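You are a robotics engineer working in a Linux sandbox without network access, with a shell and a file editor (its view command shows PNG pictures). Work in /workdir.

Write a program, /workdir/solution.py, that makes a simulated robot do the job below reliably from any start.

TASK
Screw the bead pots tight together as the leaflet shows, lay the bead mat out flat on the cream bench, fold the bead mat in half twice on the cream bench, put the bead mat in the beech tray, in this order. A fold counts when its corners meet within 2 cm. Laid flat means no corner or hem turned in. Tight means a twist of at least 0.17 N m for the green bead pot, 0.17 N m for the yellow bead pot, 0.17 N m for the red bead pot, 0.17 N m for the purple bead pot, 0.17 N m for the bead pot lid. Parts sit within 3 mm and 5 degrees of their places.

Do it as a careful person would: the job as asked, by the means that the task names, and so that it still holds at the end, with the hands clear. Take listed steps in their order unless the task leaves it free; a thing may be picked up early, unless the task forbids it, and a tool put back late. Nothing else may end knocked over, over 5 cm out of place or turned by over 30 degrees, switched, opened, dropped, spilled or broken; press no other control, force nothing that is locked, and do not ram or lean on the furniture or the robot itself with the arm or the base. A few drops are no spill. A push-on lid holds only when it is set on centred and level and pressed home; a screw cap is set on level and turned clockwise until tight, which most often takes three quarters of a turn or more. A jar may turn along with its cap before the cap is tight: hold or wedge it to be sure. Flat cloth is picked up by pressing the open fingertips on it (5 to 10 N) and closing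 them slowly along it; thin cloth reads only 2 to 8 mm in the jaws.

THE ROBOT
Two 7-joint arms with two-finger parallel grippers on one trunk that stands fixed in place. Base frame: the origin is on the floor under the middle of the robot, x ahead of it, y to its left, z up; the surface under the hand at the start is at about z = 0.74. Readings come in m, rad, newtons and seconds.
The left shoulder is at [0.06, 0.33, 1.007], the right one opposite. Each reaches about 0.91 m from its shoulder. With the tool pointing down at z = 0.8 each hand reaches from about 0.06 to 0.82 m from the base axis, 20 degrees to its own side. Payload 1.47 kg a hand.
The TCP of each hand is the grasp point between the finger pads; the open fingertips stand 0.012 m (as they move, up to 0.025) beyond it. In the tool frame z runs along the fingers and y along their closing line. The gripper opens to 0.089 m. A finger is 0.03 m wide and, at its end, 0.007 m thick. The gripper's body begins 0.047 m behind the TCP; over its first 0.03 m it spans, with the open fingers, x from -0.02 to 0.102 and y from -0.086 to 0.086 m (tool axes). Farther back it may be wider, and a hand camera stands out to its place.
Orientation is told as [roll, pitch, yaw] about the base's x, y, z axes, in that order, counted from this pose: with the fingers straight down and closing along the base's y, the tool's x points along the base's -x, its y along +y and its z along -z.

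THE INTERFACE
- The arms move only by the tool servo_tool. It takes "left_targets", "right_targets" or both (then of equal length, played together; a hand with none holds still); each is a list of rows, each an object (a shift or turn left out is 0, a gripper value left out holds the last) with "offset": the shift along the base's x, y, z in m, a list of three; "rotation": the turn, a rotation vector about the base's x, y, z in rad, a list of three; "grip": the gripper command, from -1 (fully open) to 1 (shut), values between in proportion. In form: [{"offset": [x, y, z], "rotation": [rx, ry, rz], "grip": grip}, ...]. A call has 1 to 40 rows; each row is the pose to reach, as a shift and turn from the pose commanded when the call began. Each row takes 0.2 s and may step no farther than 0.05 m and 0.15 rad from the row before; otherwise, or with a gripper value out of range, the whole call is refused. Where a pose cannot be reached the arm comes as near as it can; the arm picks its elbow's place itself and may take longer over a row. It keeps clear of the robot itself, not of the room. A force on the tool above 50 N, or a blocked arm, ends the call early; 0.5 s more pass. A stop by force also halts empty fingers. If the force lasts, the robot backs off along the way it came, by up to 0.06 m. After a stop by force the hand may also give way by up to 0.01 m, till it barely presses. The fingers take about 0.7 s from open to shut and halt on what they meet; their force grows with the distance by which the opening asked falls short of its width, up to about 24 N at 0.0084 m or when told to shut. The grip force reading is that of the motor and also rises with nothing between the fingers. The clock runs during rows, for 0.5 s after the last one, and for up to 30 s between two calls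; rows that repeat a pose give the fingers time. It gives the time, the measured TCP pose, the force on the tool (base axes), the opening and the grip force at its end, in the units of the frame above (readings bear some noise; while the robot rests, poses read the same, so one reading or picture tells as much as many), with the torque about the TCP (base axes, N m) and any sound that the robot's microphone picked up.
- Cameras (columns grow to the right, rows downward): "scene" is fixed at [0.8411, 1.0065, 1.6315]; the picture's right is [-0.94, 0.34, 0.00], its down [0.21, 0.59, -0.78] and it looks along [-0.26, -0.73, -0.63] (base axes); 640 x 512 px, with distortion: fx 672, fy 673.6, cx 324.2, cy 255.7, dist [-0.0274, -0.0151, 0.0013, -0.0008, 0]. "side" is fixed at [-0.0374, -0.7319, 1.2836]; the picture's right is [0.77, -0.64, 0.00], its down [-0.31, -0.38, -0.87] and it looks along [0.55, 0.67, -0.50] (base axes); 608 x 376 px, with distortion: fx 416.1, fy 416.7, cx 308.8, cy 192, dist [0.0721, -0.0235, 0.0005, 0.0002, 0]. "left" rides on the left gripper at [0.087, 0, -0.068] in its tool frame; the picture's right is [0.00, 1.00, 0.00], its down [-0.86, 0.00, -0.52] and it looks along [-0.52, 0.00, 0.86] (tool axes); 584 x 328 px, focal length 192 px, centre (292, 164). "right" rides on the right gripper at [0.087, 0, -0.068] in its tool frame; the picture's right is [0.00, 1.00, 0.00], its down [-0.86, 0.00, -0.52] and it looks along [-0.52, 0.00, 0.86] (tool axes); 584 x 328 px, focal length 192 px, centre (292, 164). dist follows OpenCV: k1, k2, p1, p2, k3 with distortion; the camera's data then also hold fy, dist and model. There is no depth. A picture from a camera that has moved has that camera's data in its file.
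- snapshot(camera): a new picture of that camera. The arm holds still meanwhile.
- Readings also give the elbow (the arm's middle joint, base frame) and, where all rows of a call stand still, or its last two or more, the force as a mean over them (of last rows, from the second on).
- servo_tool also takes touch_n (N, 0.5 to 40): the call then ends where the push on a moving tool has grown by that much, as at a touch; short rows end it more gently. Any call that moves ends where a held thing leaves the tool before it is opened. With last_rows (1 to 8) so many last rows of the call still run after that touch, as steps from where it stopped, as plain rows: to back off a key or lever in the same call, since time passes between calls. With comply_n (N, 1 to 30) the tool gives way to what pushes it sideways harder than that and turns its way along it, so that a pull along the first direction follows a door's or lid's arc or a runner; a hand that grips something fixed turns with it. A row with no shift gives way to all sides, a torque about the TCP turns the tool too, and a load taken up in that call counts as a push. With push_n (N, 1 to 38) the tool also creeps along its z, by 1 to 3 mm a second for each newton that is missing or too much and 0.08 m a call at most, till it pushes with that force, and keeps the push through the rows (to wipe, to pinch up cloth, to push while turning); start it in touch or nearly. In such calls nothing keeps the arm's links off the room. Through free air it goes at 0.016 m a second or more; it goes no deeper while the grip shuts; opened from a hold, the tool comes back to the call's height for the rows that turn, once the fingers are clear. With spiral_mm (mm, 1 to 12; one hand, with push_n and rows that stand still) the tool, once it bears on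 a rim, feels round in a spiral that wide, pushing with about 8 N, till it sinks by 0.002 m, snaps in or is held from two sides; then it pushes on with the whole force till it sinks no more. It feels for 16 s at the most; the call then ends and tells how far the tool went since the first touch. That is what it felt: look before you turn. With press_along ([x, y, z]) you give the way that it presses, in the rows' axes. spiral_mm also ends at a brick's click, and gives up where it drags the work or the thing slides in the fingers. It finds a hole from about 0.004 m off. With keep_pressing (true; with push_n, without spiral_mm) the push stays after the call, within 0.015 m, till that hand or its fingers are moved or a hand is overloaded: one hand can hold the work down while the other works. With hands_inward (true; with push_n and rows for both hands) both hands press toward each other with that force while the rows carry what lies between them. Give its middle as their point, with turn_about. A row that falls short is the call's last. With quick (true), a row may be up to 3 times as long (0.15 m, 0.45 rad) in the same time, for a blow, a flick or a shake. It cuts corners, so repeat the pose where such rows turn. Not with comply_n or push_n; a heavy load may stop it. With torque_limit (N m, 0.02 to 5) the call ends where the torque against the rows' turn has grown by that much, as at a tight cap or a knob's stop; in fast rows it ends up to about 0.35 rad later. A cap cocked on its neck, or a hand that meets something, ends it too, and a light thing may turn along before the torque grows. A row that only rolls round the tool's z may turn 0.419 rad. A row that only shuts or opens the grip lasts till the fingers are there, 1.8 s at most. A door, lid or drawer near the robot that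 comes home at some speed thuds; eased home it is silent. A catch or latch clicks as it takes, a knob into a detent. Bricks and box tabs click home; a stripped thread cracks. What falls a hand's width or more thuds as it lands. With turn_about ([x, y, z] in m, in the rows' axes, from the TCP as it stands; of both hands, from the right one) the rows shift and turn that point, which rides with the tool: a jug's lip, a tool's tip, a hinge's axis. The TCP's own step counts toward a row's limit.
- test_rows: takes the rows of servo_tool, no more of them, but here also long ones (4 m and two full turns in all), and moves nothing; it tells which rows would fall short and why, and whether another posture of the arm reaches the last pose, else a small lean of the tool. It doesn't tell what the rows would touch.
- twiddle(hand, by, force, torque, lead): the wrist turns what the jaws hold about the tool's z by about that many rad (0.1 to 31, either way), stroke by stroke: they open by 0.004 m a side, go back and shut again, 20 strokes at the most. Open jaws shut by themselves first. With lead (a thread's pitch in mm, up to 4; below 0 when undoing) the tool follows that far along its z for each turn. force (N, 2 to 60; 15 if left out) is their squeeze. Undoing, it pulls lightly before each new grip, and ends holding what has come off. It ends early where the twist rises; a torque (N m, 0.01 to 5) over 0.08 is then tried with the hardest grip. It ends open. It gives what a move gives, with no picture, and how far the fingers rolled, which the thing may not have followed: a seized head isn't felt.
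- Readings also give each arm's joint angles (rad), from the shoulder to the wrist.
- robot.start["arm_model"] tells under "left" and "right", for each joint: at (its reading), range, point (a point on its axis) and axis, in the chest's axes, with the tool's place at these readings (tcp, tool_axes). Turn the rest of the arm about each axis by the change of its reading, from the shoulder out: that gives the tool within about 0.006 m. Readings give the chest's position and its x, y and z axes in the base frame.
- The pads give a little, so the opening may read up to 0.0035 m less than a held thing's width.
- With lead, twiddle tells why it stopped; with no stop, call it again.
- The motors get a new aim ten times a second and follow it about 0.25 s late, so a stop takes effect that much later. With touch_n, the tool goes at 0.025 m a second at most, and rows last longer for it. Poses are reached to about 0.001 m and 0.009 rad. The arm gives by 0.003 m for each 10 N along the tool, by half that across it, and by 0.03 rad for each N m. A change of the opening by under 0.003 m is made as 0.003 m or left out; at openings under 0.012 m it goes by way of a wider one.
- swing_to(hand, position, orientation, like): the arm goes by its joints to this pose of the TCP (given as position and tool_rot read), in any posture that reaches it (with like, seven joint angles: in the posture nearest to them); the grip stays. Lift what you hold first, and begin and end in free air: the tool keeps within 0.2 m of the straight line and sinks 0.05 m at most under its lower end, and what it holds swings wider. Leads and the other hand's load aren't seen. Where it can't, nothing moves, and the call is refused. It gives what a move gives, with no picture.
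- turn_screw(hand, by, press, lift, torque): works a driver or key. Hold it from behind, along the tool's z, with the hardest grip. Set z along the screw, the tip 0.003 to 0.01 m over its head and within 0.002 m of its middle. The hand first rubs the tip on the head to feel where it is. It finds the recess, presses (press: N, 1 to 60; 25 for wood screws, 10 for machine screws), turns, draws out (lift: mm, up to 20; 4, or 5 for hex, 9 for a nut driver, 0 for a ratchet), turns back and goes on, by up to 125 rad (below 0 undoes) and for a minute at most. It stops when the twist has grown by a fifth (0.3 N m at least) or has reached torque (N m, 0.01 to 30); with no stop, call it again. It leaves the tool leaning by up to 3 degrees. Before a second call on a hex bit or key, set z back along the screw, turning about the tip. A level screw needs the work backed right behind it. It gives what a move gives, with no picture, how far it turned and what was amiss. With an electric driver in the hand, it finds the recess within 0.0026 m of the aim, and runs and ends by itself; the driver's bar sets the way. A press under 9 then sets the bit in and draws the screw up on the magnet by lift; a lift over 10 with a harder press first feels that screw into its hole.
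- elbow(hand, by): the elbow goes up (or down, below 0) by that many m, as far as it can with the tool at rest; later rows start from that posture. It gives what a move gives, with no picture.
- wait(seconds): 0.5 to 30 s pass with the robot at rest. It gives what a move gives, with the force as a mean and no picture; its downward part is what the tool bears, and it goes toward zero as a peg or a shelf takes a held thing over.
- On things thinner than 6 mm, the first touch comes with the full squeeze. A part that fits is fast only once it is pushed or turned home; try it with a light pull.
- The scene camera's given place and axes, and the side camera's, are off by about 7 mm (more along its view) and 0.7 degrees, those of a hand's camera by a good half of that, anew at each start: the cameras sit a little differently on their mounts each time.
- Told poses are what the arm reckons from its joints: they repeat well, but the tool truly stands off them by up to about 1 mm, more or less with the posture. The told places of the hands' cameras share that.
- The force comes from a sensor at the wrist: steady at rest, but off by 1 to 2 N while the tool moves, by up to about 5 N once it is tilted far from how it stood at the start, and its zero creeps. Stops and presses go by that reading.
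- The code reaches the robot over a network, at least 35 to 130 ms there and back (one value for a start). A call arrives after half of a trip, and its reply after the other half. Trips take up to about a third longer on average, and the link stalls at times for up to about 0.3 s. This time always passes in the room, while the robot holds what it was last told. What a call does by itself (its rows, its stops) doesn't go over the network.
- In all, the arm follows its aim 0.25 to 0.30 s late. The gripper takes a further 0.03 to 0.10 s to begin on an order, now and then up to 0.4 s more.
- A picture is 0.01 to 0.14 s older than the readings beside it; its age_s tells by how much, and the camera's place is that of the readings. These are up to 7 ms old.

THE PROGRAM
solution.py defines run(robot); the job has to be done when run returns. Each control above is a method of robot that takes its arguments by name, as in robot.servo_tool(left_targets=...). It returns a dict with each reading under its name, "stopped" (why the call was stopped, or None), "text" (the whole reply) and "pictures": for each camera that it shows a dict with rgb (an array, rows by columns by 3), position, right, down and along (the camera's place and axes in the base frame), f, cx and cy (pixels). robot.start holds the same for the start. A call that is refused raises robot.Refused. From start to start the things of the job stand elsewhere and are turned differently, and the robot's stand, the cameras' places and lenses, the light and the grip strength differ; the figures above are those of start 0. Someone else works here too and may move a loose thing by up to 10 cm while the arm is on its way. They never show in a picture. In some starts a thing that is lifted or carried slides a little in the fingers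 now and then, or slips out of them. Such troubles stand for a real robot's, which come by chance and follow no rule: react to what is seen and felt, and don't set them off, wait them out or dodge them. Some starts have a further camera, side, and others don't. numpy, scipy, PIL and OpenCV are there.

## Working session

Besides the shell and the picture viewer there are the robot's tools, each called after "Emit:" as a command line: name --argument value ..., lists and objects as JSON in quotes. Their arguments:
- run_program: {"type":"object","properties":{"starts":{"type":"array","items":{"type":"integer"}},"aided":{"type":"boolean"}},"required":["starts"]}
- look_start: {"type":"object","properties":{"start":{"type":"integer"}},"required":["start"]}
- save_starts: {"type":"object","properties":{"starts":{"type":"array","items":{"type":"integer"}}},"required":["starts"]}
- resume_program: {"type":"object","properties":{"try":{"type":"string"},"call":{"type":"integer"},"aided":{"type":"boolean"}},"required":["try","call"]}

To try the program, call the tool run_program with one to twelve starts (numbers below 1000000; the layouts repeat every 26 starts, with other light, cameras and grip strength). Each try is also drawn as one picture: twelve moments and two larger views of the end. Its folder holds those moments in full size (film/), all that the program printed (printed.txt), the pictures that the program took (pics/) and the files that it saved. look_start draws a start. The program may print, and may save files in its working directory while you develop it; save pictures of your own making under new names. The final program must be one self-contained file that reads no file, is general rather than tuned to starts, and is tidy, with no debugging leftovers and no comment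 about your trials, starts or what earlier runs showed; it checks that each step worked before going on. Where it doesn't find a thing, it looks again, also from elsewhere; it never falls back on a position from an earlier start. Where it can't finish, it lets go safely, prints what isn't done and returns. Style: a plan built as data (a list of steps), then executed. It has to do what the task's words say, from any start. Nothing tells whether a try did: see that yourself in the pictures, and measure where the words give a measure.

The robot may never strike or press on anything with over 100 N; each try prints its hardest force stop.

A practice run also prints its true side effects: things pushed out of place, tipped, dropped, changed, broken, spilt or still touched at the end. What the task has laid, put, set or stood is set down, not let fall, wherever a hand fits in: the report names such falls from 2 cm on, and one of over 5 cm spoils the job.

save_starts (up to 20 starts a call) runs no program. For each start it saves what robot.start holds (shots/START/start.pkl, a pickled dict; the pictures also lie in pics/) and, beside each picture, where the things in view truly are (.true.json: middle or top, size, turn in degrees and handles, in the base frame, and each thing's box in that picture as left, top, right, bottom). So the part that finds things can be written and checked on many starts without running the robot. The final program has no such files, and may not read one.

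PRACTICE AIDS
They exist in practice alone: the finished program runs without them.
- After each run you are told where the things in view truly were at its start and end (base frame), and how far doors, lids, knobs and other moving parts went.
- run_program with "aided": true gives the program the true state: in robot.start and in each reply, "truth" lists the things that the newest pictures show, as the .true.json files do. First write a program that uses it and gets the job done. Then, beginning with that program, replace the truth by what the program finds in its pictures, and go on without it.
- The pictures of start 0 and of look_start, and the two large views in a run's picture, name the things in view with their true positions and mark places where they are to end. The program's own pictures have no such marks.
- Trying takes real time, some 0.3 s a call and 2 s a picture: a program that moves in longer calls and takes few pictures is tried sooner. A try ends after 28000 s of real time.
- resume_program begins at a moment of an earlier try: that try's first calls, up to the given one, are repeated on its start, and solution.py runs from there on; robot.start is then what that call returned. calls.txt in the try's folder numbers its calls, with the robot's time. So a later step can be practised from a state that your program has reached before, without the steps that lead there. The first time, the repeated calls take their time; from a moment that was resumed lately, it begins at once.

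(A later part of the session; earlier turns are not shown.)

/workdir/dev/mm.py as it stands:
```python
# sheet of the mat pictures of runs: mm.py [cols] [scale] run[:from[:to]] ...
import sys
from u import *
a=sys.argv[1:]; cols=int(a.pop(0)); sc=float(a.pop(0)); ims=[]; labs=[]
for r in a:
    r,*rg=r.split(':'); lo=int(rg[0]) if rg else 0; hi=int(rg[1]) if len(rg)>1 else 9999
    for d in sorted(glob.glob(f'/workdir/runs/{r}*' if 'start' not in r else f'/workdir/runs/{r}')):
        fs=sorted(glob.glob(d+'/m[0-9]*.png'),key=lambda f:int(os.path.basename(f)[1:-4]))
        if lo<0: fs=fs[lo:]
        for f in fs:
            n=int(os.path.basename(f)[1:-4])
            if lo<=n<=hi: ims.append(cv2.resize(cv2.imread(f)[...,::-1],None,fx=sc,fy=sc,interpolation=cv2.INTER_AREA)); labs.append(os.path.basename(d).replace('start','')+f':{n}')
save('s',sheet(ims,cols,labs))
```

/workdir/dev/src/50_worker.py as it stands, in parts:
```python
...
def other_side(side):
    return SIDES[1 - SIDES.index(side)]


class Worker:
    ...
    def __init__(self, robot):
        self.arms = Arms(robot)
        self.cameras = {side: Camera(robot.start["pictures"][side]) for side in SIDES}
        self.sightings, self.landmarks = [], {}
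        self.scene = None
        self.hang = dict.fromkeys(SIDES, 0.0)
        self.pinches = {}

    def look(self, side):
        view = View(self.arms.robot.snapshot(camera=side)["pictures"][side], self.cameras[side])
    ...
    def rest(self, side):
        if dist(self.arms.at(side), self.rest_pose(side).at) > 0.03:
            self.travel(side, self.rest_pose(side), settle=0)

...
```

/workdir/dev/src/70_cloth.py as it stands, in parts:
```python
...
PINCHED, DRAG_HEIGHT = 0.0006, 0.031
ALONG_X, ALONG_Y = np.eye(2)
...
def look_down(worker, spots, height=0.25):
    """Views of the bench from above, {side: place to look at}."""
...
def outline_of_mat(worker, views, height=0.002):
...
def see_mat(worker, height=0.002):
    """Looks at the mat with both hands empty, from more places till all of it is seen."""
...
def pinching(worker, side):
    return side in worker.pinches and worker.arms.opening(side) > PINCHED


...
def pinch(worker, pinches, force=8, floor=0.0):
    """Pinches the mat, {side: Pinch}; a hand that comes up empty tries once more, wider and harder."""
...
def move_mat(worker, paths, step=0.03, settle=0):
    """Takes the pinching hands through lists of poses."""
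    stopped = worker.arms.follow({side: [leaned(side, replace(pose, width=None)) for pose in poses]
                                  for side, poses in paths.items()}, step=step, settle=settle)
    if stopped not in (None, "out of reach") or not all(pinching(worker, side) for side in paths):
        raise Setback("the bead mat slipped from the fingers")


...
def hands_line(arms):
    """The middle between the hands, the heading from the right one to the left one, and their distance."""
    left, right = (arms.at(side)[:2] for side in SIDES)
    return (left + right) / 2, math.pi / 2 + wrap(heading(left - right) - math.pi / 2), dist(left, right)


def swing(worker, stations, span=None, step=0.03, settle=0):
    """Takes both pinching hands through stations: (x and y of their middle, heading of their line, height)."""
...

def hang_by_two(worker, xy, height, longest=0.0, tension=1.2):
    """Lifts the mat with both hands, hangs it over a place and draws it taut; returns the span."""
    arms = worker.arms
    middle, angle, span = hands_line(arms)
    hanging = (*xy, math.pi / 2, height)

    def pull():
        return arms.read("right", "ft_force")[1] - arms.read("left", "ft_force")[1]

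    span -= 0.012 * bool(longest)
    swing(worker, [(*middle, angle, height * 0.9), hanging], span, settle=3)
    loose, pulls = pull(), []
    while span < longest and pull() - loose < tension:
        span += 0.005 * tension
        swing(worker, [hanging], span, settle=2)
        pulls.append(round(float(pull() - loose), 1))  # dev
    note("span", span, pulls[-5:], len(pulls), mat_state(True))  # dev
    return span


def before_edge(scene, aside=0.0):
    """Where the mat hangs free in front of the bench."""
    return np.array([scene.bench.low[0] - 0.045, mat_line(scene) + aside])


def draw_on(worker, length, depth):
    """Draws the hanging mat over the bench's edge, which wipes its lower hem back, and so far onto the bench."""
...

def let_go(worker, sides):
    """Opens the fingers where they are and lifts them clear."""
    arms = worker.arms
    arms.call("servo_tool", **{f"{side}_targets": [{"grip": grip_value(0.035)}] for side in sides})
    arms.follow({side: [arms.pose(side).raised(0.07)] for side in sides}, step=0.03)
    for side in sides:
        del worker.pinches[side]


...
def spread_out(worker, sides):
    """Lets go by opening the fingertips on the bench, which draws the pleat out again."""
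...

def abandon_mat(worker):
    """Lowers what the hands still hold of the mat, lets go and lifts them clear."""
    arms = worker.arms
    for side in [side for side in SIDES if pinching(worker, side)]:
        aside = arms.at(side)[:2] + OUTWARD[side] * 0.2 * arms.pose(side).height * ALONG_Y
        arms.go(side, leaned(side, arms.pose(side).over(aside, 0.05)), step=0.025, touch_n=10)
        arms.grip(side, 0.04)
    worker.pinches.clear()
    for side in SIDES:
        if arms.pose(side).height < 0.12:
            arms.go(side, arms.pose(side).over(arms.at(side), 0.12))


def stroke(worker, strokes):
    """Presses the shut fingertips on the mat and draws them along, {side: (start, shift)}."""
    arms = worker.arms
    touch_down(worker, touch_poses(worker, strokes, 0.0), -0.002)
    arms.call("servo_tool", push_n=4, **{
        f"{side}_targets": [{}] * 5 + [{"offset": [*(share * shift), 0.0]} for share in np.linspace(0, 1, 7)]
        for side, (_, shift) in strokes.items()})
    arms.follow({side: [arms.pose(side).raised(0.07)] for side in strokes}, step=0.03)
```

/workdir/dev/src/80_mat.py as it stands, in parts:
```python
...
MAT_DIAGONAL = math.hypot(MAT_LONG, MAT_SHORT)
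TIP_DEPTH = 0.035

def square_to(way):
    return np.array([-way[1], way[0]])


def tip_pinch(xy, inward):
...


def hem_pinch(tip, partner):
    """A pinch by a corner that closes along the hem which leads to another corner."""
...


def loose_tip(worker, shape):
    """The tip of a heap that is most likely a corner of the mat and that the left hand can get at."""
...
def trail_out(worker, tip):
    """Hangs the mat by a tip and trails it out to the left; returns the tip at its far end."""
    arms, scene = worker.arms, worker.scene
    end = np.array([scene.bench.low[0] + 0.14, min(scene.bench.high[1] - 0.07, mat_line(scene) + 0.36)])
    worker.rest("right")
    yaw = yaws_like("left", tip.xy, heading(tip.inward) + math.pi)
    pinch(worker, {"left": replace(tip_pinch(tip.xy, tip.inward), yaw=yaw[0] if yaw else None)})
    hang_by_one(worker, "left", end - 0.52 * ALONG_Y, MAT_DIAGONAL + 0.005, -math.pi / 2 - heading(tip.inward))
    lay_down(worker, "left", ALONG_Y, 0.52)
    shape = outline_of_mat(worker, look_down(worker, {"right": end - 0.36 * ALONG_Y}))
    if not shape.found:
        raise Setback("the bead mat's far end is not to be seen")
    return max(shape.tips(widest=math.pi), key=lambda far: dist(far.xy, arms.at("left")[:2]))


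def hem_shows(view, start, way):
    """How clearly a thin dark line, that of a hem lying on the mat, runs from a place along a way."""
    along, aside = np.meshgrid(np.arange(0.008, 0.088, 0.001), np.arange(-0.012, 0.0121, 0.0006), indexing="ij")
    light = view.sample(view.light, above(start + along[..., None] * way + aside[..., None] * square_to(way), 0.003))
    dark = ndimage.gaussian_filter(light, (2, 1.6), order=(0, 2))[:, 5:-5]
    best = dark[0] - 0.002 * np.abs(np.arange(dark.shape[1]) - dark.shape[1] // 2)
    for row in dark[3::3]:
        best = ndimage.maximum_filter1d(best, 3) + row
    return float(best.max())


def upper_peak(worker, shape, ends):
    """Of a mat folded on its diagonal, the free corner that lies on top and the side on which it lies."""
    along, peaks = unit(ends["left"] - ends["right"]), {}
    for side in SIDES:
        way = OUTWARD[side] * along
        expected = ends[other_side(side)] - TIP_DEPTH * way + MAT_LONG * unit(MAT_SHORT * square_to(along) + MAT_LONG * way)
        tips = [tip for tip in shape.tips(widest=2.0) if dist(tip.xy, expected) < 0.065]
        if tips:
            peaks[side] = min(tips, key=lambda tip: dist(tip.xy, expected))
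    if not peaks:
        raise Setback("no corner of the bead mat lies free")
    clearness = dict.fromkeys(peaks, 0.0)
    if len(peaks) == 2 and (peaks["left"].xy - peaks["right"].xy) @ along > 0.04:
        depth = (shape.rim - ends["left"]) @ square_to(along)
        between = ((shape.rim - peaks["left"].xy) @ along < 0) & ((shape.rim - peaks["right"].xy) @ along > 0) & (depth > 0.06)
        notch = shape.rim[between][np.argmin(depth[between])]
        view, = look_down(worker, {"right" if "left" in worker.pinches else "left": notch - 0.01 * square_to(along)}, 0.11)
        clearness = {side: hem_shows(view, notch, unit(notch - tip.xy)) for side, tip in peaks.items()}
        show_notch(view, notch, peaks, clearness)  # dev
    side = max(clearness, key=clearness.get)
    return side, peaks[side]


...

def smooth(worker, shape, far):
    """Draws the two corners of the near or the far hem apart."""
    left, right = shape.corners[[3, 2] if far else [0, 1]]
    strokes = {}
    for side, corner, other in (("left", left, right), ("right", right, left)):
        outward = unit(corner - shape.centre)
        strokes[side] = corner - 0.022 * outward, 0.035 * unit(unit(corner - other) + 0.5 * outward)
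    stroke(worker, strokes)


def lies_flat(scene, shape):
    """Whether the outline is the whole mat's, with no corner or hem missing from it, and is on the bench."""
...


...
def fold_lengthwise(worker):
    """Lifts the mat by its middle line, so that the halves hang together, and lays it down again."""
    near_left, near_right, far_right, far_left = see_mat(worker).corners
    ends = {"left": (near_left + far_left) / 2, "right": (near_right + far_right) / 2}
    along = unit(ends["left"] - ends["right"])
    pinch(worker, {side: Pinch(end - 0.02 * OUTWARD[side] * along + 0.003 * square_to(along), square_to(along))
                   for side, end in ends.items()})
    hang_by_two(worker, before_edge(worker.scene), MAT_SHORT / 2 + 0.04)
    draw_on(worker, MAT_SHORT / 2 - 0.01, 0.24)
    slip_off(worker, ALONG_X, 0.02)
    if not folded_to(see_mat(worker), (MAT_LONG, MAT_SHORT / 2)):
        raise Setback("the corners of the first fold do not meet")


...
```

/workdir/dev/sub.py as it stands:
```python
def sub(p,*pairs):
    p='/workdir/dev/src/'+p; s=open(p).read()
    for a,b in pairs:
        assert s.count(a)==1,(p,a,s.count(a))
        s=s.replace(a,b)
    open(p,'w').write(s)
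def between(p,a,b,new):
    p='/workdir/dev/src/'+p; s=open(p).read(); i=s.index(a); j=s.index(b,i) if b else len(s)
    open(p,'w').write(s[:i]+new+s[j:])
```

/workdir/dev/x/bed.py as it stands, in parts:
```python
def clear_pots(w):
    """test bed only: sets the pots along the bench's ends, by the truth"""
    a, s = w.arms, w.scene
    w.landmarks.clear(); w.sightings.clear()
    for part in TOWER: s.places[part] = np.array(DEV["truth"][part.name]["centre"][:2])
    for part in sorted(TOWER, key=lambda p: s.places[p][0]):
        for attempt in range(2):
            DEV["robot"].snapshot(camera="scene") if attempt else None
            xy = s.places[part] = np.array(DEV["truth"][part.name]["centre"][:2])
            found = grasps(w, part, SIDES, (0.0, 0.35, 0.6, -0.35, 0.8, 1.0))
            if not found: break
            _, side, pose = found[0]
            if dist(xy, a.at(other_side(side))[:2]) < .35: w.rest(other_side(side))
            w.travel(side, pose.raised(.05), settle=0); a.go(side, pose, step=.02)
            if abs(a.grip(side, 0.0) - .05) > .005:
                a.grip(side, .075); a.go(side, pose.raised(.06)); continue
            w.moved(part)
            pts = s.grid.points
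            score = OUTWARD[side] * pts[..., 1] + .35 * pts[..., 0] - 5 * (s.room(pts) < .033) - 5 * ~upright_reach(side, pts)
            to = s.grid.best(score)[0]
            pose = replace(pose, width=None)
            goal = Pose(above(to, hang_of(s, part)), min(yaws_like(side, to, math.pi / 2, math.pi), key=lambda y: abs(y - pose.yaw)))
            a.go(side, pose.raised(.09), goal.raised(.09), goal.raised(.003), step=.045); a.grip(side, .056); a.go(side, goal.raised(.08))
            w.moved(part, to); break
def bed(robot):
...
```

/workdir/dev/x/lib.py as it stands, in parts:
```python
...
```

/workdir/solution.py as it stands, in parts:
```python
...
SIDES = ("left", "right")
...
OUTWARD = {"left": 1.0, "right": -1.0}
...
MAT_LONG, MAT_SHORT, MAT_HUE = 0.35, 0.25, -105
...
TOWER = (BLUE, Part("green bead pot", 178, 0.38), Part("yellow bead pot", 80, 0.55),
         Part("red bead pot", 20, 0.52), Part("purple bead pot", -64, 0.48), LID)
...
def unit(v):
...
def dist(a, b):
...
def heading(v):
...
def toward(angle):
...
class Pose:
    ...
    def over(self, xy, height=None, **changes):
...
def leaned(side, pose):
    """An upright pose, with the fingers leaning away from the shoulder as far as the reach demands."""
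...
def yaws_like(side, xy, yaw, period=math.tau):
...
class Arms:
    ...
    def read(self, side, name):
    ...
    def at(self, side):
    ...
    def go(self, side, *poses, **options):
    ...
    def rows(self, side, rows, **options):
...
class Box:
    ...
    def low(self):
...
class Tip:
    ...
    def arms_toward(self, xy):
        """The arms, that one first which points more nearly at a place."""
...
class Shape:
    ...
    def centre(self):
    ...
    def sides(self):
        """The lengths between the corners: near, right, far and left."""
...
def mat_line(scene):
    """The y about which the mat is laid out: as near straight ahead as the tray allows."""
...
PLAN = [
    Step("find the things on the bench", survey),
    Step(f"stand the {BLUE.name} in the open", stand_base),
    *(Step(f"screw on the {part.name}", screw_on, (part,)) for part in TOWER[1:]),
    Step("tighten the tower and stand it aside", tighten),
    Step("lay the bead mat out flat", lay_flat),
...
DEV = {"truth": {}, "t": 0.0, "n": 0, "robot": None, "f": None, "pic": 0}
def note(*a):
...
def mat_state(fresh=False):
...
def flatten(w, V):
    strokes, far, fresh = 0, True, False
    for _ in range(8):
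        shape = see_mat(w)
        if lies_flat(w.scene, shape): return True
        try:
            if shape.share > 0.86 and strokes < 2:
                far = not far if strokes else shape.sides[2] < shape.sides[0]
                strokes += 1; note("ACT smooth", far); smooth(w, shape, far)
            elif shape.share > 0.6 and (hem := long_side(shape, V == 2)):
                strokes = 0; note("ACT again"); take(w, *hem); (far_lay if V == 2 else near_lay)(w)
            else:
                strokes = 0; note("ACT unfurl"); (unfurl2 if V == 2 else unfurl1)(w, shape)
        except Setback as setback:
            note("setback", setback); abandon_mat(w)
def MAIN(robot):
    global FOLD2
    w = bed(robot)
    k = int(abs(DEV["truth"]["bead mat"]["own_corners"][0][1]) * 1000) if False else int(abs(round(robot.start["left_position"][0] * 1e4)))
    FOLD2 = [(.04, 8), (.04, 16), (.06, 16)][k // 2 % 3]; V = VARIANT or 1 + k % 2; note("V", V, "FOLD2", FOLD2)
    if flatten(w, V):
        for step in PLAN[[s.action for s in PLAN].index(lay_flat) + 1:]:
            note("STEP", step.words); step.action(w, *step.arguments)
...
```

View /workdir/view/s.png

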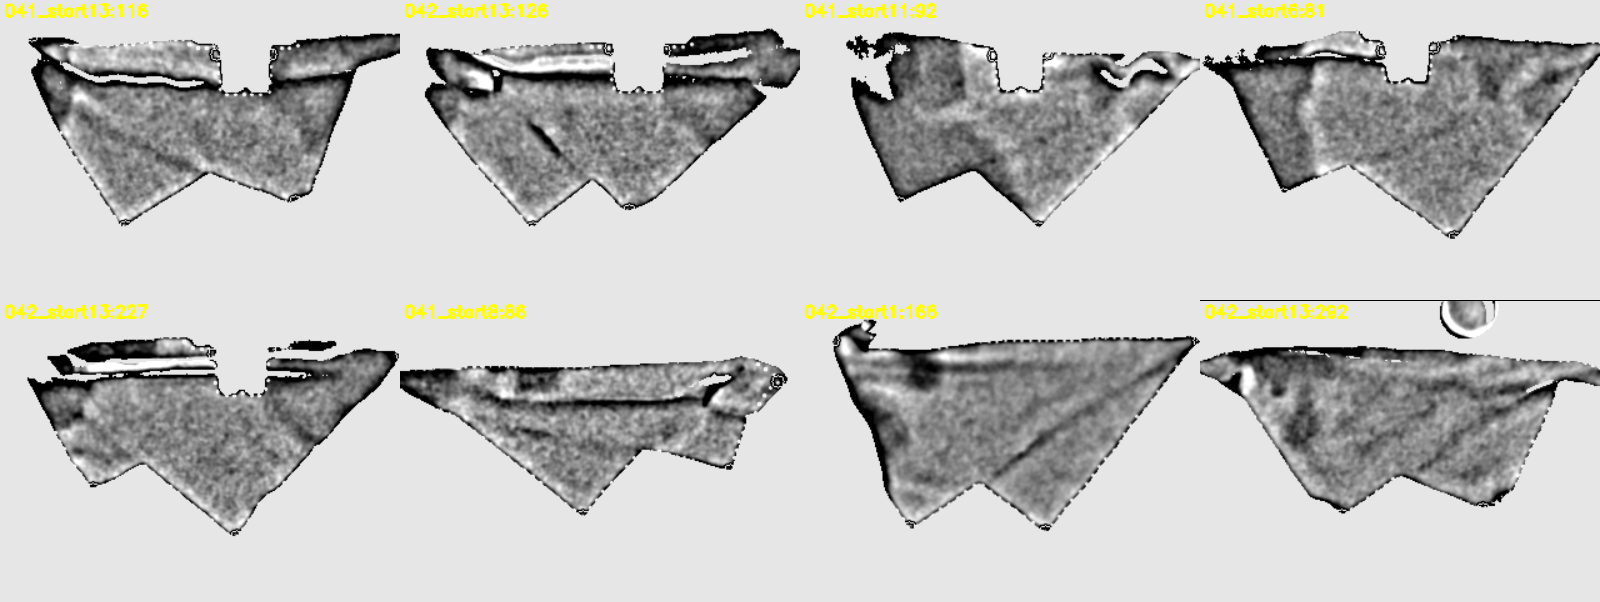

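```bash
cd /workdir/dev; cat > /tmp/e.py <<'E'
import sys; sys.path.insert(0,'/workdir/dev')
from sub import *
between('70_cloth.py','def hang_by_two(','def let_go(','''def draw_taut(worker, longest, tension, fixed=None):
    """Moves the pinching hands apart, or one from the fixed one, till the mat pulls; returns the span."""
    arms = worker.arms
    poses = {side: arms.pose(side) for side in SIDES}
    _, angle, span = hands_line(arms)
    way, shares = toward(angle), {side: 0.5 if fixed is None else side != fixed for side in SIDES}

    def pull():
        return (arms.read("right", "ft_force") - arms.read("left", "ft_force"))[:2] @ way

    arms.rows("left", [{}] * 3)
    loose, gain, pulls = pull(), 0.0, []
    while span + gain < longest and pull() - loose < tension:
        gain += 0.005 * tension
        move_mat(worker, {side: [pose.over(pose.at[:2] + OUTWARD[side] * shares[side] * gain * way)]
                          for side, pose in poses.items()}, settle=2)
        pulls.append(round(float(pull() - loose), 1))  # dev
    note("span", span + gain, pulls[-4:], len(pulls), mat_state(True))  # dev
    return span + gain


def hang_by_two(worker, ahead, height, slack=0.0):
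    """Lifts the mat with both hands and hangs it along the bench's edge, so far ahead of it."""
    middle, angle, span = hands_line(worker.arms)
    place = (worker.scene.bench.low[0] + ahead, mat_line(worker.scene))
    swing(worker, [(*middle, angle, height * 0.9), (*place, math.pi / 2, height)], span - slack, settle=1)


def draw_along(worker, stations):
    """Draws the mat that both hands hold through stations: (distance ahead of the bench's edge, height)."""
    scene = worker.scene
    edge, y = scene.bench.low[0], mat_line(scene)
    swing(worker, [(edge + ahead, y, math.pi / 2, height) for ahead, height in stations], step=0.022, settle=1)
    worker.trailing = ALONG_X * np.sign(stations[-2][0] - stations[-1][0])
    scene.mat_at = np.array([edge + stations[-1][0], y]) + 0.1 * worker.trailing
    note("laid", mat_state(True))  # dev


''')
between('70_cloth.py','def abandon_mat(','def stroke(','''def abandon_mat(worker):
    """Brings what the hands still hold of the mat over the bench, lowers it, lets go and lifts them clear."""
    arms, scene = worker.arms, worker.scene
    holding = [side for side in SIDES if pinching(worker, side)]
    for side in set(worker.pinches) - set(holding):
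        let_go(worker, [side])
    for side in holding:
        pose = arms.pose(side)
        if pose.height > 0.07:
            inside = np.array([scene.bench.low[0] + 0.17, mat_line(scene) + OUTWARD[side] * 0.08])
            if len(holding) == 1:
                worker.rest(other_side(side))
            arms.go(side, *(leaned(side, station) for station in (
                pose.over(inside, pose.height + 0.03), pose.over(inside + OUTWARD[side] * 0.15 * ALONG_Y, 0.05))), step=0.025)
            scene.mat_at = inside
        let_go(worker, [side])


''')
sub('50_worker.py',('''        self.pinches = {}
''','''        self.pinches = {}
        self.trailing = np.zeros(2)
'''))
sub('80_mat.py',('TIP_DEPTH = 0.035','TIP_DEPTH = 0.026'),
('''    hang_by_two(worker, before_edge(worker.scene), MAT_SHORT / 2 + 0.04)
    draw_on(worker, MAT_SHORT / 2 - 0.01, 0.24)
''','''    hang_by_two(worker, -0.03, 0.165)
    draw_along(worker, ((-0.03, 0.09), (0.055, DRAG_HEIGHT + 0.012), (0.24, DRAG_HEIGHT)))
'''),
('''    yaw = yaws_like("left", tip.xy, heading(tip.inward) + math.pi)
    pinch(worker, {"left": replace(tip_pinch(tip.xy, tip.inward), yaw=yaw[0] if yaw else None)})
''','''    pinch(worker, {"left": tip_pinch(tip.xy, tip.inward)})
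'''))
between('80_mat.py','def hem_shows(','def smooth(','''def hang_diagonal(worker, shape):
    """Finds a diagonal by trailing the mat, draws it taut and lays it down, so that the other corners trail."""
    tip = trail_out(worker, loose_tip(worker, shape))
    pinch(worker, {"right": tip_pinch(tip.xy, unit(tip.inward + unit(worker.arms.at("left")[:2] - tip.xy)))})
    hang_by_two(worker, 0.1, 0.26, slack=0.012)
    draw_taut(worker, MAT_DIAGONAL - 2 * TIP_DEPTH - 0.008, 2.0)
    draw_along(worker, ((-0.05, 0.26), (-0.05, 0.16), (0.1, 0.06), (0.225, DRAG_HEIGHT)))
    spread_out(worker, SIDES)


def trailing_corner(shape, origin, way, least):
    """The corner-like tip that lies farthest along a way from a place, if it lies well that way; or None."""
    def lead(tip):
        return (tip.xy - origin) @ way

    tips = [tip for tip in shape.tips(widest=2.1) if lead(tip) > least and tip.inward @ way < -0.6]
    return max(tips, key=lambda tip: lead(tip) - 0.1 * abs(tip.angle - math.pi / 2), default=None)


def peel(worker, shape, tip):
    """Turns the flap with this corner over like a page, then draws the mat taut by the opposite corner."""
    arms, scene = worker.arms, worker.scene
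    edge, y = scene.bench.low[0], tip.xy[1]
    side = "left" if y > shape.centre[1] else "right"
    other = other_side(side)
    worker.rest(other)
    pinch(worker, {side: replace(tip_pinch(tip.xy, tip.inward), yaw=0.0)})
    for end in (edge + 0.335, edge + 0.02):
        pose = arms.pose(side)
        move_mat(worker, {side: [pose.over((pose.at[0] + share * (end - pose.at[0]), y), height)
                                 for share, height in ((0.1, 0.11), (0.5, 0.18), (0.85, 0.1), (1.0, 0.045))]}, 0.025, 1)
        way = ALONG_X * np.sign(pose.at[0] - end)
        shape = outline_of_mat(worker, look_down(worker, {other: (end + 0.22 * way[0], y + OUTWARD[other] * 0.22)}))
        opposite = trailing_corner(shape, arms.at(side)[:2], way, 0.17)
        note("peeled", opposite and (opposite.xy, opposite.angle))  # dev
        if opposite:
            pinch(worker, {other: replace(tip_pinch(opposite.xy, opposite.inward), yaw=OUTWARD[other] * math.pi * (way[0] < 0))})
            draw_taut(worker, MAT_DIAGONAL - 2 * TIP_DEPTH - 0.02, 2.0, fixed=side)
            worker.trailing = way
            let_go(worker, SIDES)
            return
        worker.rest(other)
    worker.trailing = np.zeros(2)
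    let_go(worker, [side])


def free_hem(shape, trailing):
    """Two corners, the left one first, with a long hem lying straight between them; or None."""
    def flaw(pair):
        bends = [math.acos(min(tip.arms_toward(other.xy)[0] @ unit(other.xy - tip.xy), 1)) for tip, other in (pair, pair[::-1])]
        return (sum(bends) + 0.7 * sum(abs(tip.angle - math.pi / 2) for tip in pair)
                + 15 * abs(dist(pair[0].xy, pair[1].xy) - MAT_LONG + 0.005)
                + (trailing @ (pair[0].xy + pair[1].xy - 2 * shape.centre) < 0))

    pair = min(itertools.combinations(shape.tips(), 2), key=flaw, default=None)
    note("hem", pair and (round(flaw(pair), 2), pair[0].xy.round(2), pair[1].xy.round(2)))  # dev
    return sorted(pair, key=lambda tip: -tip.xy[1]) if pair and flaw(pair) < 1.9 else None


def lay_by_hem(worker, shape, hem, overturn=False):
    """Hangs the mat by a long hem and lays it out with that hem leading, or else turns it over."""
    left, right = hem
    near = square_to(left.xy - right.xy) @ (shape.centre - right.xy) < 0
    pinch(worker, {"left": hem_pinch(left, right.xy), "right": hem_pinch(right, left.xy)})
    backward = near and not overturn
    hang_by_two(worker, 0.29 if backward else 0.1, 0.27, slack=0.012)
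    draw_taut(worker, MAT_LONG - 0.06, 1.2)
    if backward:
        draw_along(worker, ((0.29, 0.235), (0.21, 0.2), (0.07, DRAG_HEIGHT + 0.012), (0.045, DRAG_HEIGHT)))
    elif near:
        draw_along(worker, ((-0.07, 0.27), (-0.07, 0.19), (0.15, 0.07), (0.21, 0.055)))
        return let_go(worker, SIDES)
    else:
        draw_along(worker, ((0.0, 0.27), (0.0, 0.17), (0.17, DRAG_HEIGHT + 0.012), (0.3, DRAG_HEIGHT)))
    spread_out(worker, SIDES)


''')
E
python3 /tmp/e.py
python3 - <<'E'
p='/workdir/dev/x/bed.py'; s=open(p).read()
s=s.replace('''    for part in sorted(TOWER, key=lambda p: s.places[p][0]):
        for attempt in range(2):
''','''    for part in sorted(TOWER, key=lambda p: s.places[p][0]) + [None] + list(TOWER):
        if part is None: w.rest("left"); w.rest("right"); DEV["robot"].snapshot(camera="scene"); continue
        if abs(DEV["truth"][part.name]["centre"][1] - s.bench.centre[1]) > .49: continue
        for attempt in range(2):
''')
open(p,'w').write(s)
E
cat > x/b2.py <<'E'
def flatten(w):
    strokes, far, last = 0, True, None
    for _ in range(7):
        shape = see_mat(w)
        if lies_flat(w.scene, shape): return True
        try:
            hem = free_hem(shape, w.trailing) if last else None
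            tip = trailing_corner(shape, shape.centre, -ALONG_X, 0.05) if last in ("diagonal", "hem") else None
            if shape.share > 0.88 and strokes < 2:
                far = not far if strokes else shape.sides[2] < shape.sides[0]
                strokes += 1; note("ACT smooth", far); smooth(w, shape, far)
            elif hem and (shape.share > 0.56 or not tip):
                strokes = 0; last = "hem"; note("ACT hem"); lay_by_hem(w, shape, hem)
            elif tip:
                last = "peel"; note("ACT peel"); peel(w, shape, tip)
            else:
                strokes = 0; last = "diagonal"; note("ACT diagonal"); hang_diagonal(w, shape)
        except Setback as setback:
            note("setback", setback); abandon_mat(w)
def MAIN(robot):
    global FOLD2
    w = bed(robot)
    k = int(abs(round(robot.start["left_position"][0] * 1e4)))
    FOLD2 = [(.04, 8), (.04, 16), (.06, 16)][k // 2 % 3]; note("FOLD2", FOLD2)
    if flatten(w):
        for step in PLAN[[s.action for s in PLAN].index(lay_flat) + 1:]:
            note("STEP", step.words); step.action(w, *step.arguments)
E
python3 build.py x/lib.py x/bed.py x/b2.py; cat > ck.py <<'E'
import ast,builtins,sys
t=ast.parse(open('/workdir/solution.py').read()); d=set(dir(builtins))
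for n in ast.walk(t):
    if isinstance(n,(ast.FunctionDef,ast.ClassDef)): d.add(n.name)
    elif isinstance(n,ast.Name) and isinstance(n.ctx,ast.Store): d.add(n.id)
    elif isinstance(n,ast.arg): d.add(n.arg)
    elif isinstance(n,ast.alias): d.add((n.asname or n.name).split('.')[0])
    elif isinstance(n,ast.ExceptHandler) and n.name: d.add(n.name)
u={n.id for n in ast.walk(t) if isinstance(n,ast.Name) and isinstance(n.ctx,ast.Load)}|{n.attr for n in ast.walk(t) if isinstance(n,ast.Attribute)}
print('undefined',{n.id for n in ast.walk(t) if isinstance(n,ast.Name)}-d)
if len(sys.argv)>1: print('unused',[n.name for n in ast.walk(t) if isinstance(n,(ast.FunctionDef,ast.ClassDef)) and n.name not in u and n.name[:2]!='__'],[x.id for n in t.body if isinstance(n,ast.Assign) for x in ast.walk(n.targets[0]) if isinstance(x,ast.Name) and x.id not in u])
E
python3 ck.py
```

```text
undefined set()
```

Emit:
run_program --starts '[1,3,5,6,8,10,11,13]' --aided true

```text
start 1: the program ran to its end; ended at 608 s after 275 calls; force stops 1, the hardest at 50 N; side effects: none; picture: runs/044_start1/film.png
truly, at the start (base frame, m): blue bead pot middle [0.68, 0.045, 0.756], turned 33.0 degrees; green bead pot middle [0.55, -0.114, 0.756], turned 75.0 degrees; yellow bead pot middle [0.698, -0.042, 0.756], turned 26.0 degrees; red bead pot middle [0.708, -0.189, 0.756], turned -26.0 degrees; purple bead pot middle [0.742, -0.351, 0.756], turned -1.0 degrees; bead pot lid middle [0.685, 0.227, 0.747], turned 114.0 degrees; bead mat middle [0.5, 0.12, 0.758], its own corners [[0.559, 0.247, 0.741], [0.541, 0.131, 0.741], [0.497, 0.084, 0.777], [0.529, 0.149, 0.784]], 28% lying open; cream bench top [0.687, -0.14, 0.74], turned -90.0 degrees; beech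 tray top [0.556, -0.384, 0.745], turned -85.0 degrees; beech tray middle [0.556, -0.384, 0.752], turned -85.0 degrees
truly, at the end (base frame, m): blue bead pot middle [0.719, 0.438, 0.756], turned 63.0 degrees; green bead pot middle [0.599, -0.716, 0.756], turned 91.0 degrees; yellow bead pot middle [0.541, -0.72, 0.756], turned 27.0 degrees; red bead pot middle [0.63, -0.665, 0.756], turned -28.0 degrees; purple bead pot middle [0.474, -0.717, 0.756], turned 46.0 degrees; bead pot lid middle [0.657, 0.437, 0.747], turned 114.0 degrees; bead mat middle [0.623, 0.006, 0.744], its own corners [[0.716, 0.185, 0.741], [0.518, -0.063, 0.762], [0.655, -0.198, 0.741], [0.485, 0.086, 0.741]], 58% lying open; cream bench top [0.687, -0.14, 0.74], turned -90.0 degrees; beech tray top [0.556, -0.384, 0.745], turned -85.0 degrees; bead pot leaflet middle [0.881, -0.14, 0.873], turned -90.0 degrees; beech tray middle [0.556, -0.384, 0.752], turned -85.0 degrees

start 3: the program ran to its end; ended at 517 s after 274 calls; force stops 3, the hardest at 50 N; side effects: none; picture: runs/044_start3/film.png
truly, at the start (base frame, m): blue bead pot middle [0.586, -0.075, 0.756], turned -98.0 degrees; green bead pot middle [0.694, -0.182, 0.756], turned -168.0 degrees; yellow bead pot middle [0.716, -0.08, 0.756], turned 20.0 degrees; red bead pot middle [0.596, -0.255, 0.756], turned -42.0 degrees; purple bead pot middle [0.69, -0.378, 0.756], turned -164.0 degrees; bead pot lid middle [0.71, 0.155, 0.747], turned -143.0 degrees; bead mat middle [0.479, 0.052, 0.755], its own corners [[0.543, 0.172, 0.741], [0.522, 0.071, 0.741], [0.475, 0.009, 0.767], [0.555, 0.026, 0.741]], 28% lying open; cream bench top [0.687, -0.19, 0.74], turned -90.0 degrees; beech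 tray top [0.642, -0.579, 0.745], turned -73.0 degrees
truly, at the end (base frame, m): blue bead pot middle [0.724, 0.386, 0.756], turned -115.0 degrees; green bead pot middle [0.443, -0.77, 0.756], turned -170.0 degrees; yellow bead pot middle [0.519, -0.715, 0.756], turned -18.0 degrees; red bead pot middle [0.564, -0.765, 0.756], turned -81.0 degrees; purple bead pot middle [0.501, -0.771, 0.756], turned -164.0 degrees; bead pot lid middle [0.651, 0.385, 0.747], turned -138.0 degrees; bead mat middle [0.53, -0.024, 0.742], its own corners [[0.402, 0.145, 0.742], [0.409, -0.199, 0.751], [0.655, -0.195, 0.745], [0.656, 0.154, 0.741]], 97% lying open; cream bench top [0.687, -0.19, 0.74], turned -90.0 degrees; beech tray top [0.645, -0.581, 0.745], turned -72.0 degrees; bead pot leaflet middle [0.881, -0.19, 0.873], turned -90.0 degrees

start 5: the program ran to its end; ended at 625 s after 321 calls; force stops 0; side effects: none; picture: runs/044_start5/film.png
truly, at the start (base frame, m): blue bead pot middle [0.638, 0.153, 0.756], turned -109.0 degrees; green bead pot middle [0.578, -0.086, 0.756], turned -146.0 degrees; yellow bead pot middle [0.689, 0.062, 0.756], turned -84.0 degrees; red bead pot middle [0.68, -0.05, 0.756], turned 56.0 degrees; purple bead pot middle [0.627, -0.207, 0.756], turned 16.0 degrees; bead pot lid middle [0.676, 0.235, 0.747], turned -96.0 degrees; bead mat middle [0.501, 0.263, 0.758], its own corners [[0.486, 0.387, 0.765], [0.543, 0.294, 0.741], [0.506, 0.221, 0.778], [0.516, 0.294, 0.783]], 24% lying open; cream bench top [0.687, -0.04, 0.74], turned -90.0 degrees; beech tray top [0.54, -0.404, 0.745], turned -82.0 degrees; beech tray middle [0.54, -0.404, 0.752], turned -82.0 degrees
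truly, at the end (base frame, m): blue bead pot middle [0.695, 0.541, 0.756], turned -117.0 degrees; green bead pot middle [0.666, -0.612, 0.756], turned -133.0 degrees; yellow bead pot middle [0.564, 0.541, 0.756], turned -83.0 degrees; red bead pot middle [0.536, -0.611, 0.756], turned 57.0 degrees; purple bead pot middle [0.601, -0.614, 0.755], turned 67.0 degrees; bead pot lid middle [0.634, 0.544, 0.747], turned -74.0 degrees; bead mat middle [0.582, 0.011, 0.744], its own corners [[0.686, 0.189, 0.742], [0.708, -0.154, 0.741], [0.452, -0.161, 0.741], [0.472, 0.14, 0.741]], 89% lying open; cream bench top [0.687, -0.04, 0.74], turned -90.0 degrees; beech tray top [0.54, -0.404, 0.745], turned -82.0 degrees; bead pot leaflet middle [0.863, -0.074, 0.873], turned -95.0 degrees; beech tray middle [0.54, -0.404, 0.752], turned -82.0 degrees

start 6: the program ran to its end; ended at 480 s after 244 calls; force stops 2, the hardest at 50 N; side effects: none; picture: runs/044_start6/film.png
truly, at the start (base frame, m): blue bead pot middle [0.617, 0.024, 0.756], turned -98.0 degrees; green bead pot middle [0.53, -0.075, 0.756], turned -45.0 degrees; yellow bead pot middle [0.623, 0.273, 0.756], turned -58.0 degrees; red bead pot middle [0.6, 0.109, 0.756], turned -76.0 degrees; purple bead pot middle [0.619, -0.123, 0.756], turned -105.0 degrees; bead pot lid middle [0.51, 0.072, 0.747], turned -37.0 degrees; bead mat middle [0.411, 0.301, 0.756], its own corners [[0.393, 0.424, 0.759], [0.455, 0.324, 0.745], [0.415, 0.253, 0.768], [0.493, 0.348, 0.741]], 28% lying open; cream bench top [0.587, -0.04, 0.74], turned -90.0 degrees; beech tray top [0.518, -0.37, 0.745], turned -101.0 degrees; bead pot leaflet middle [0.781, -0.04, 0.873], turned -90.0 degrees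; beech tray middle [0.518, -0.37, 0.752], turned -101.0 degrees
truly, at the end (base frame, m): blue bead pot middle [0.571, 0.538, 0.756], turned -50.0 degrees; green bead pot middle [0.658, -0.614, 0.756], turned -79.0 degrees; yellow bead pot middle [0.705, 0.476, 0.756], turned -62.0 degrees; red bead pot middle [0.635, 0.535, 0.756], turned -79.0 degrees; purple bead pot middle [0.59, -0.617, 0.756], turned -171.0 degrees; bead pot lid middle [0.69, 0.535, 0.746], turned -17.0 degrees; bead mat middle [0.519, -0.36, 0.752], its own corners [[0.493, -0.259, 0.748], [0.533, -0.262, 0.767], [0.461, -0.274, 0.749], [0.473, -0.273, 0.749]], 29% lying open; cream bench top [0.587, -0.04, 0.74], turned -90.0 degrees; beech tray top [0.518, -0.37, 0.745], turned -101.0 degrees; beech tray middle [0.518, -0.37, 0.752], turned -101.0 degrees; bead pot leaflet middle [0.781, -0.04, 0.873], turned -90.0 degrees

start 8: the program ran to its end; ended at 479 s after 247 calls; force stops 1, the hardest at 50 N; side effects: none; picture: runs/044_start8/film.png
truly, at the start (base frame, m): blue bead pot middle [0.589, -0.109, 0.756], turned -90.0 degrees; green bead pot middle [0.447, 0.023, 0.756], turned 141.0 degrees; yellow bead pot middle [0.595, 0.112, 0.756], turned 94.0 degrees; red bead pot middle [0.685, 0.299, 0.756], turned -110.0 degrees; purple bead pot middle [0.6, -0.199, 0.756], turned 6.0 degrees; bead pot lid middle [0.547, -0.022, 0.747], turned 167.0 degrees; bead mat middle [0.498, 0.227, 0.758], its own corners [[0.525, 0.357, 0.741], [0.528, 0.238, 0.754], [0.513, 0.171, 0.786], [0.573, 0.285, 0.741]], 29% lying open; cream bench top [0.587, -0.04, 0.74], turned -90.0 degrees; beech tray top [0.439, -0.409, 0.745], turned -82.0 degrees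; beech tray middle [0.439, -0.409, 0.752], turned -82.0 degrees; bead pot leaflet middle [0.781, -0.04, 0.873], turned -90.0 degrees
truly, at the end (base frame, m): blue bead pot middle [0.597, -0.618, 0.756], turned -89.0 degrees; green bead pot middle [0.698, 0.538, 0.756], turned 131.0 degrees; yellow bead pot middle [0.638, 0.538, 0.756], turned 64.0 degrees; red bead pot middle [0.571, 0.538, 0.756], turned -101.0 degrees; purple bead pot middle [0.535, -0.618, 0.756], turned 4.0 degrees; bead pot lid middle [0.656, -0.614, 0.747], turned 131.0 degrees; bead mat middle [0.524, -0.075, 0.747], its own corners [[0.403, 0.084, 0.759], [0.572, -0.171, 0.741], [0.602, -0.19, 0.741], [0.341, -0.115, 0.741]], 51% lying open; cream bench top [0.587, -0.04, 0.74], turned -90.0 degrees; beech tray top [0.439, -0.409, 0.745], turned -82.0 degrees; bead pot leaflet middle [0.781, -0.04, 0.873], turned -90.0 degrees; beech tray middle [0.439, -0.409, 0.752], turned -82.0 degrees

start 10: the program ran to its end; ended at 561 s after 264 calls; force stops 2, the hardest at 50 N; side effects: none; picture: runs/044_start10/film.png
truly, at the start (base frame, m): blue bead pot middle [0.644, -0.106, 0.756], turned -37.0 degrees; green bead pot middle [0.678, -0.223, 0.756], turned 81.0 degrees; yellow bead pot middle [0.686, 0.257, 0.756], turned 150.0 degrees; red bead pot middle [0.647, 0.007, 0.756], turned 18.0 degrees; purple bead pot middle [0.516, -0.186, 0.756], turned 60.0 degrees; bead pot lid middle [0.564, 0.093, 0.747], turned -89.0 degrees; bead mat middle [0.418, 0.153, 0.76], its own corners [[0.392, 0.271, 0.764], [0.462, 0.17, 0.745], [0.427, 0.089, 0.791], [0.422, 0.212, 0.769]], 23% lying open; cream bench top [0.637, -0.09, 0.74], turned -90.0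 degrees; beech tray top [0.614, -0.438, 0.745], turned -84.0 degrees
truly, at the end (base frame, m): blue bead pot middle [0.581, -0.668, 0.756], turned -30.0 degrees; green bead pot middle [0.51, -0.664, 0.756], turned -5.0 degrees; yellow bead pot middle [0.576, 0.479, 0.755], turned 45.0 degrees; red bead pot middle [0.645, 0.485, 0.756], turned 25.0 degrees; purple bead pot middle [0.634, -0.664, 0.756], turned 66.0 degrees; bead pot lid middle [0.7, 0.485, 0.747], turned -131.0 degrees; bead mat middle [0.367, 0.051, 0.746], its own corners [[0.323, 0.156, 0.749], [0.416, 0.033, 0.741], [0.386, -0.175, 0.748], [0.33, 0.149, 0.744]], 35% lying open; cream bench top [0.637, -0.09, 0.74], turned -90.0 degrees; beech tray top [0.614, -0.438, 0.745], turned -84.0 degrees; beech tray middle [0.614, -0.438, 0.752], turned -84.0 degrees; bead pot leaflet middle [0.828, -0.077, 0.873], turned -92.0 degrees

start 11: the program ran to its end; ended at 480 s after 261 calls; force stops 3, the hardest at 50 N; side effects: none; picture: runs/044_start11/film.png
truly, at the start (base frame, m): blue bead pot middle [0.634, -0.041, 0.756], turned 82.0 degrees; green bead pot middle [0.413, -0.046, 0.756], turned -60.0 degrees; yellow bead pot middle [0.555, 0.132, 0.756], turned -67.0 degrees; red bead pot middle [0.584, 0.042, 0.756], turned 88.0 degrees; purple bead pot middle [0.526, -0.113, 0.756], turned 71.0 degrees; bead pot lid middle [0.619, 0.237, 0.747], turned -8.0 degrees; bead mat middle [0.47, 0.307, 0.758], its own corners [[0.419, 0.42, 0.754], [0.502, 0.33, 0.75], [0.48, 0.265, 0.771], [0.494, 0.382, 0.741]], 26% lying open; cream bench top [0.587, -0.04, 0.74], turned -90.0 degrees; beech tray top [0.48, -0.381, 0.745], turned -86.0 degrees; beech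 tray middle [0.48, -0.381, 0.752], turned -86.0 degrees; bead pot leaflet middle [0.781, -0.04, 0.873], turned -90.0 degrees
truly, at the end (base frame, m): blue bead pot middle [0.529, -0.626, 0.756], turned 9.0 degrees; green bead pot middle [0.658, -0.624, 0.756], turned -43.0 degrees; yellow bead pot middle [0.695, 0.526, 0.756], turned -43.0 degrees; red bead pot middle [0.634, 0.529, 0.756], turned 94.0 degrees; purple bead pot middle [0.594, -0.624, 0.756], turned 70.0 degrees; bead pot lid middle [0.562, 0.53, 0.747], turned -51.0 degrees; bead mat middle [0.476, -0.394, 0.75], its own corners [[0.402, -0.318, 0.762], [0.419, -0.315, 0.746], [0.423, -0.312, 0.746], [0.42, -0.309, 0.746]], 28% lying open; cream bench top [0.587, -0.04, 0.74], turned -90.0 degrees; beech tray top [0.48, -0.385, 0.745], turned -86.0 degrees; beech tray middle [0.48, -0.385, 0.752], turned -86.0 degrees; bead pot leaflet middle [0.781, -0.04, 0.873], turned -90.0 degrees

start 13: the program ran to its end; ended at 542 s after 279 calls; force stops 2, the hardest at 50 N; side effects: none; picture: runs/044_start13/film.png
truly, at the start (base frame, m): blue bead pot middle [0.735, -0.088, 0.756], turned 75.0 degrees; green bead pot middle [0.569, -0.136, 0.756], turned -124.0 degrees; yellow bead pot middle [0.681, 0.145, 0.756], turned -92.0 degrees; red bead pot middle [0.738, -0.28, 0.756], turned 175.0 degrees; purple bead pot middle [0.599, -0.248, 0.756], turned 120.0 degrees; bead pot lid middle [0.646, 0.037, 0.747], turned 33.0 degrees; bead mat middle [0.51, 0.161, 0.758], its own corners [[0.494, 0.287, 0.765], [0.547, 0.178, 0.745], [0.504, 0.123, 0.776], [0.55, 0.215, 0.762]], 25% lying open; cream bench top [0.687, -0.14, 0.74], turned -90.0 degrees; beech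 tray top [0.617, -0.514, 0.745], turned -94.0 degrees
truly, at the end (base frame, m): blue bead pot middle [0.626, -0.679, 0.756], turned -8.0 degrees; green bead pot middle [0.595, -0.726, 0.756], turned -105.0 degrees; yellow bead pot middle [0.65, 0.424, 0.756], turned -48.0 degrees; red bead pot middle [0.469, -0.726, 0.756], turned 110.0 degrees; purple bead pot middle [0.537, -0.735, 0.756], turned 116.0 degrees; bead pot lid middle [0.721, 0.425, 0.747], turned 97.0 degrees; bead mat middle [0.523, 0.123, 0.752], its own corners [[0.595, 0.157, 0.742], [0.462, -0.019, 0.741], [0.5, 0.005, 0.741], [0.538, 0.242, 0.744]], 40% lying open; cream bench top [0.687, -0.14, 0.74], turned -90.0 degrees; beech tray top [0.617, -0.514, 0.745], turned -94.0 degrees; beech tray middle [0.617, -0.514, 0.752], turned -94.0 degrees
```

```bash
cd /workdir/dev; cat > sm.sh <<'E'
#!/bin/bash
# one line a run: the acts and how open the mat lay before each
for d in /workdir/runs/$1; do echo "$(basename $d): $(sed -n '/STEP lay/,$p' $d/log.txt | awk '/mat area/{o=$8; n=substr($1,2)} /ACT/{printf "%s:%s %s, ", n, o, $4} /peeled/{printf "(%s) ", $4=="None"?"no":"yes"} /\] span/{printf "[%.2f] ", $4} /setback|Trouble|Refused|Error|STEP (fold|put)|folded\?|in tray|!/{s=$0; sub(/^\[[0-9]+ [0-9]+s\] */,"",s); printf "<%s> ", substr(s,1,48)} END{printf "end %s", o}')"; done
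E
chmod +x sm.sh; ./sm.sh '044_*'; rm -f /workdir/view/s.png; python3 mm.py 12 0.4 044:0:260
```

```text
044_start1: 64:0.28 diagonal, [0.38] 97:0.51 peel, (yes) [0.24] 126:0.39 diagonal, <! servo_tool None ['left hand out of reach, appr> [0.33] 160:0.37 peel, <! servo_tool stopped in row 2 (right hand): the > (no) (no) 186:0.26 diagonal, [0.34] 221:0.51 peel, (no) (yes) [0.30] 251:0.5 hem, [0.29] end 0.5
044_start10: 63:0.23 diagonal, [0.37] 97:0.52 peel, (no) (no) 123:0.28 diagonal, <! servo_tool None ['left hand out of reach, appr> [0.36] 157:0.57 hem, [0.25] 180:0.52 diagonal, <! servo_tool None ['left hand out of reach, appr> [0.34] 215:0.57 peel, (no) (no) 237:0.31 hem, [0.26] end 0.31
044_start11: 55:0.26 diagonal, [0.36] 87:0.51 peel, (yes) [0.36] 126:0.84 hem, [0.22] 149:0.84 hem, [0.29] 184:0.94 smooth, 194:0.97 smooth, <STEP fold the bead mat once> <folded? [8.9 4.4] 0.52 8> <STEP fold the bead mat again> <folded? [ 5.6 18.9] 0.278 15> <STEP put the bead mat in the tray> <in tray -0.0136> <folded? [ 7.4 18.3] 0.275 11> end 0.28
044_start13: 70:0.25 diagonal, [0.37] 103:0.53 peel, (yes) [0.27] 131:0.45 hem, [0.29] 163:0.47 peel, (no) (yes) [0.21] 195:0.35 diagonal, [0.38] 228:0.6 hem, [0.28] 255:0.84 hem, <! servo_tool stopped in row 3 (right hand): the > <setback the bead mat slipped from the fingers> end 0.84
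044_start3: 57:0.28 diagonal, [0.29] 90:0.4 peel, (no) (no) 112:0.47 hem, [0.29] 144:0.5 peel, (no) (no) 166:0.47 hem, <! servo_tool stopped in row 2 (left hand): the h> [0.29] 198:0.49 peel, (yes) [0.34] 240:0.65 hem, [0.29] end 0.65
044_start5: 67:0.24 diagonal, [0.35] 102:0.51 peel, <! elbow None ['left hand out of reach, approache> (yes) <! elbow None ['left hand out of reach, approache> [0.32] <! servo_tool None ['left hand out of reach, appr> <! elbow None ['left hand out of reach, approache> 157:0.54 hem, [0.29] 182:0.4 peel, (yes) [0.32] 227:0.47 diagonal, <! servo_tool None ['left hand out of reach, appr> [0.37] 268:0.57 hem, [0.25] 295:0.81 hem, [0.29] end 0.81
044_start6: 55:0.28 diagonal, [0.33] 87:0.34 diagonal, [0.38] 121:0.47 peel, <! elbow None ['left hand out of reach, approache> (yes) [0.36] 163:0.76 hem, [0.26] <STEP fold the bead mat once> <folded? [6. 7.] 0.518 5> <STEP fold the bead mat again> <folded? [12.8 26.8] 0.28 19> <STEP put the bead mat in the tray> <! elbow None ['left hand out of reach, approache> <in tray -0.0048> <folded? [27.5 29.1] 0.291 31> end 0.29
044_start8: 63:0.29 diagonal, [0.37] 97:0.59 hem, [0.29] 124:0.53 peel, <! servo_tool None ['right hand out of reach, app> (yes) [0.44] 146:0.52 hem, [0.27] 169:0.54 peel, (yes) [0.30] 196:0.38 hem, [0.28] 224:0.44 peel, (yes) [0.27] end 0.49
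```

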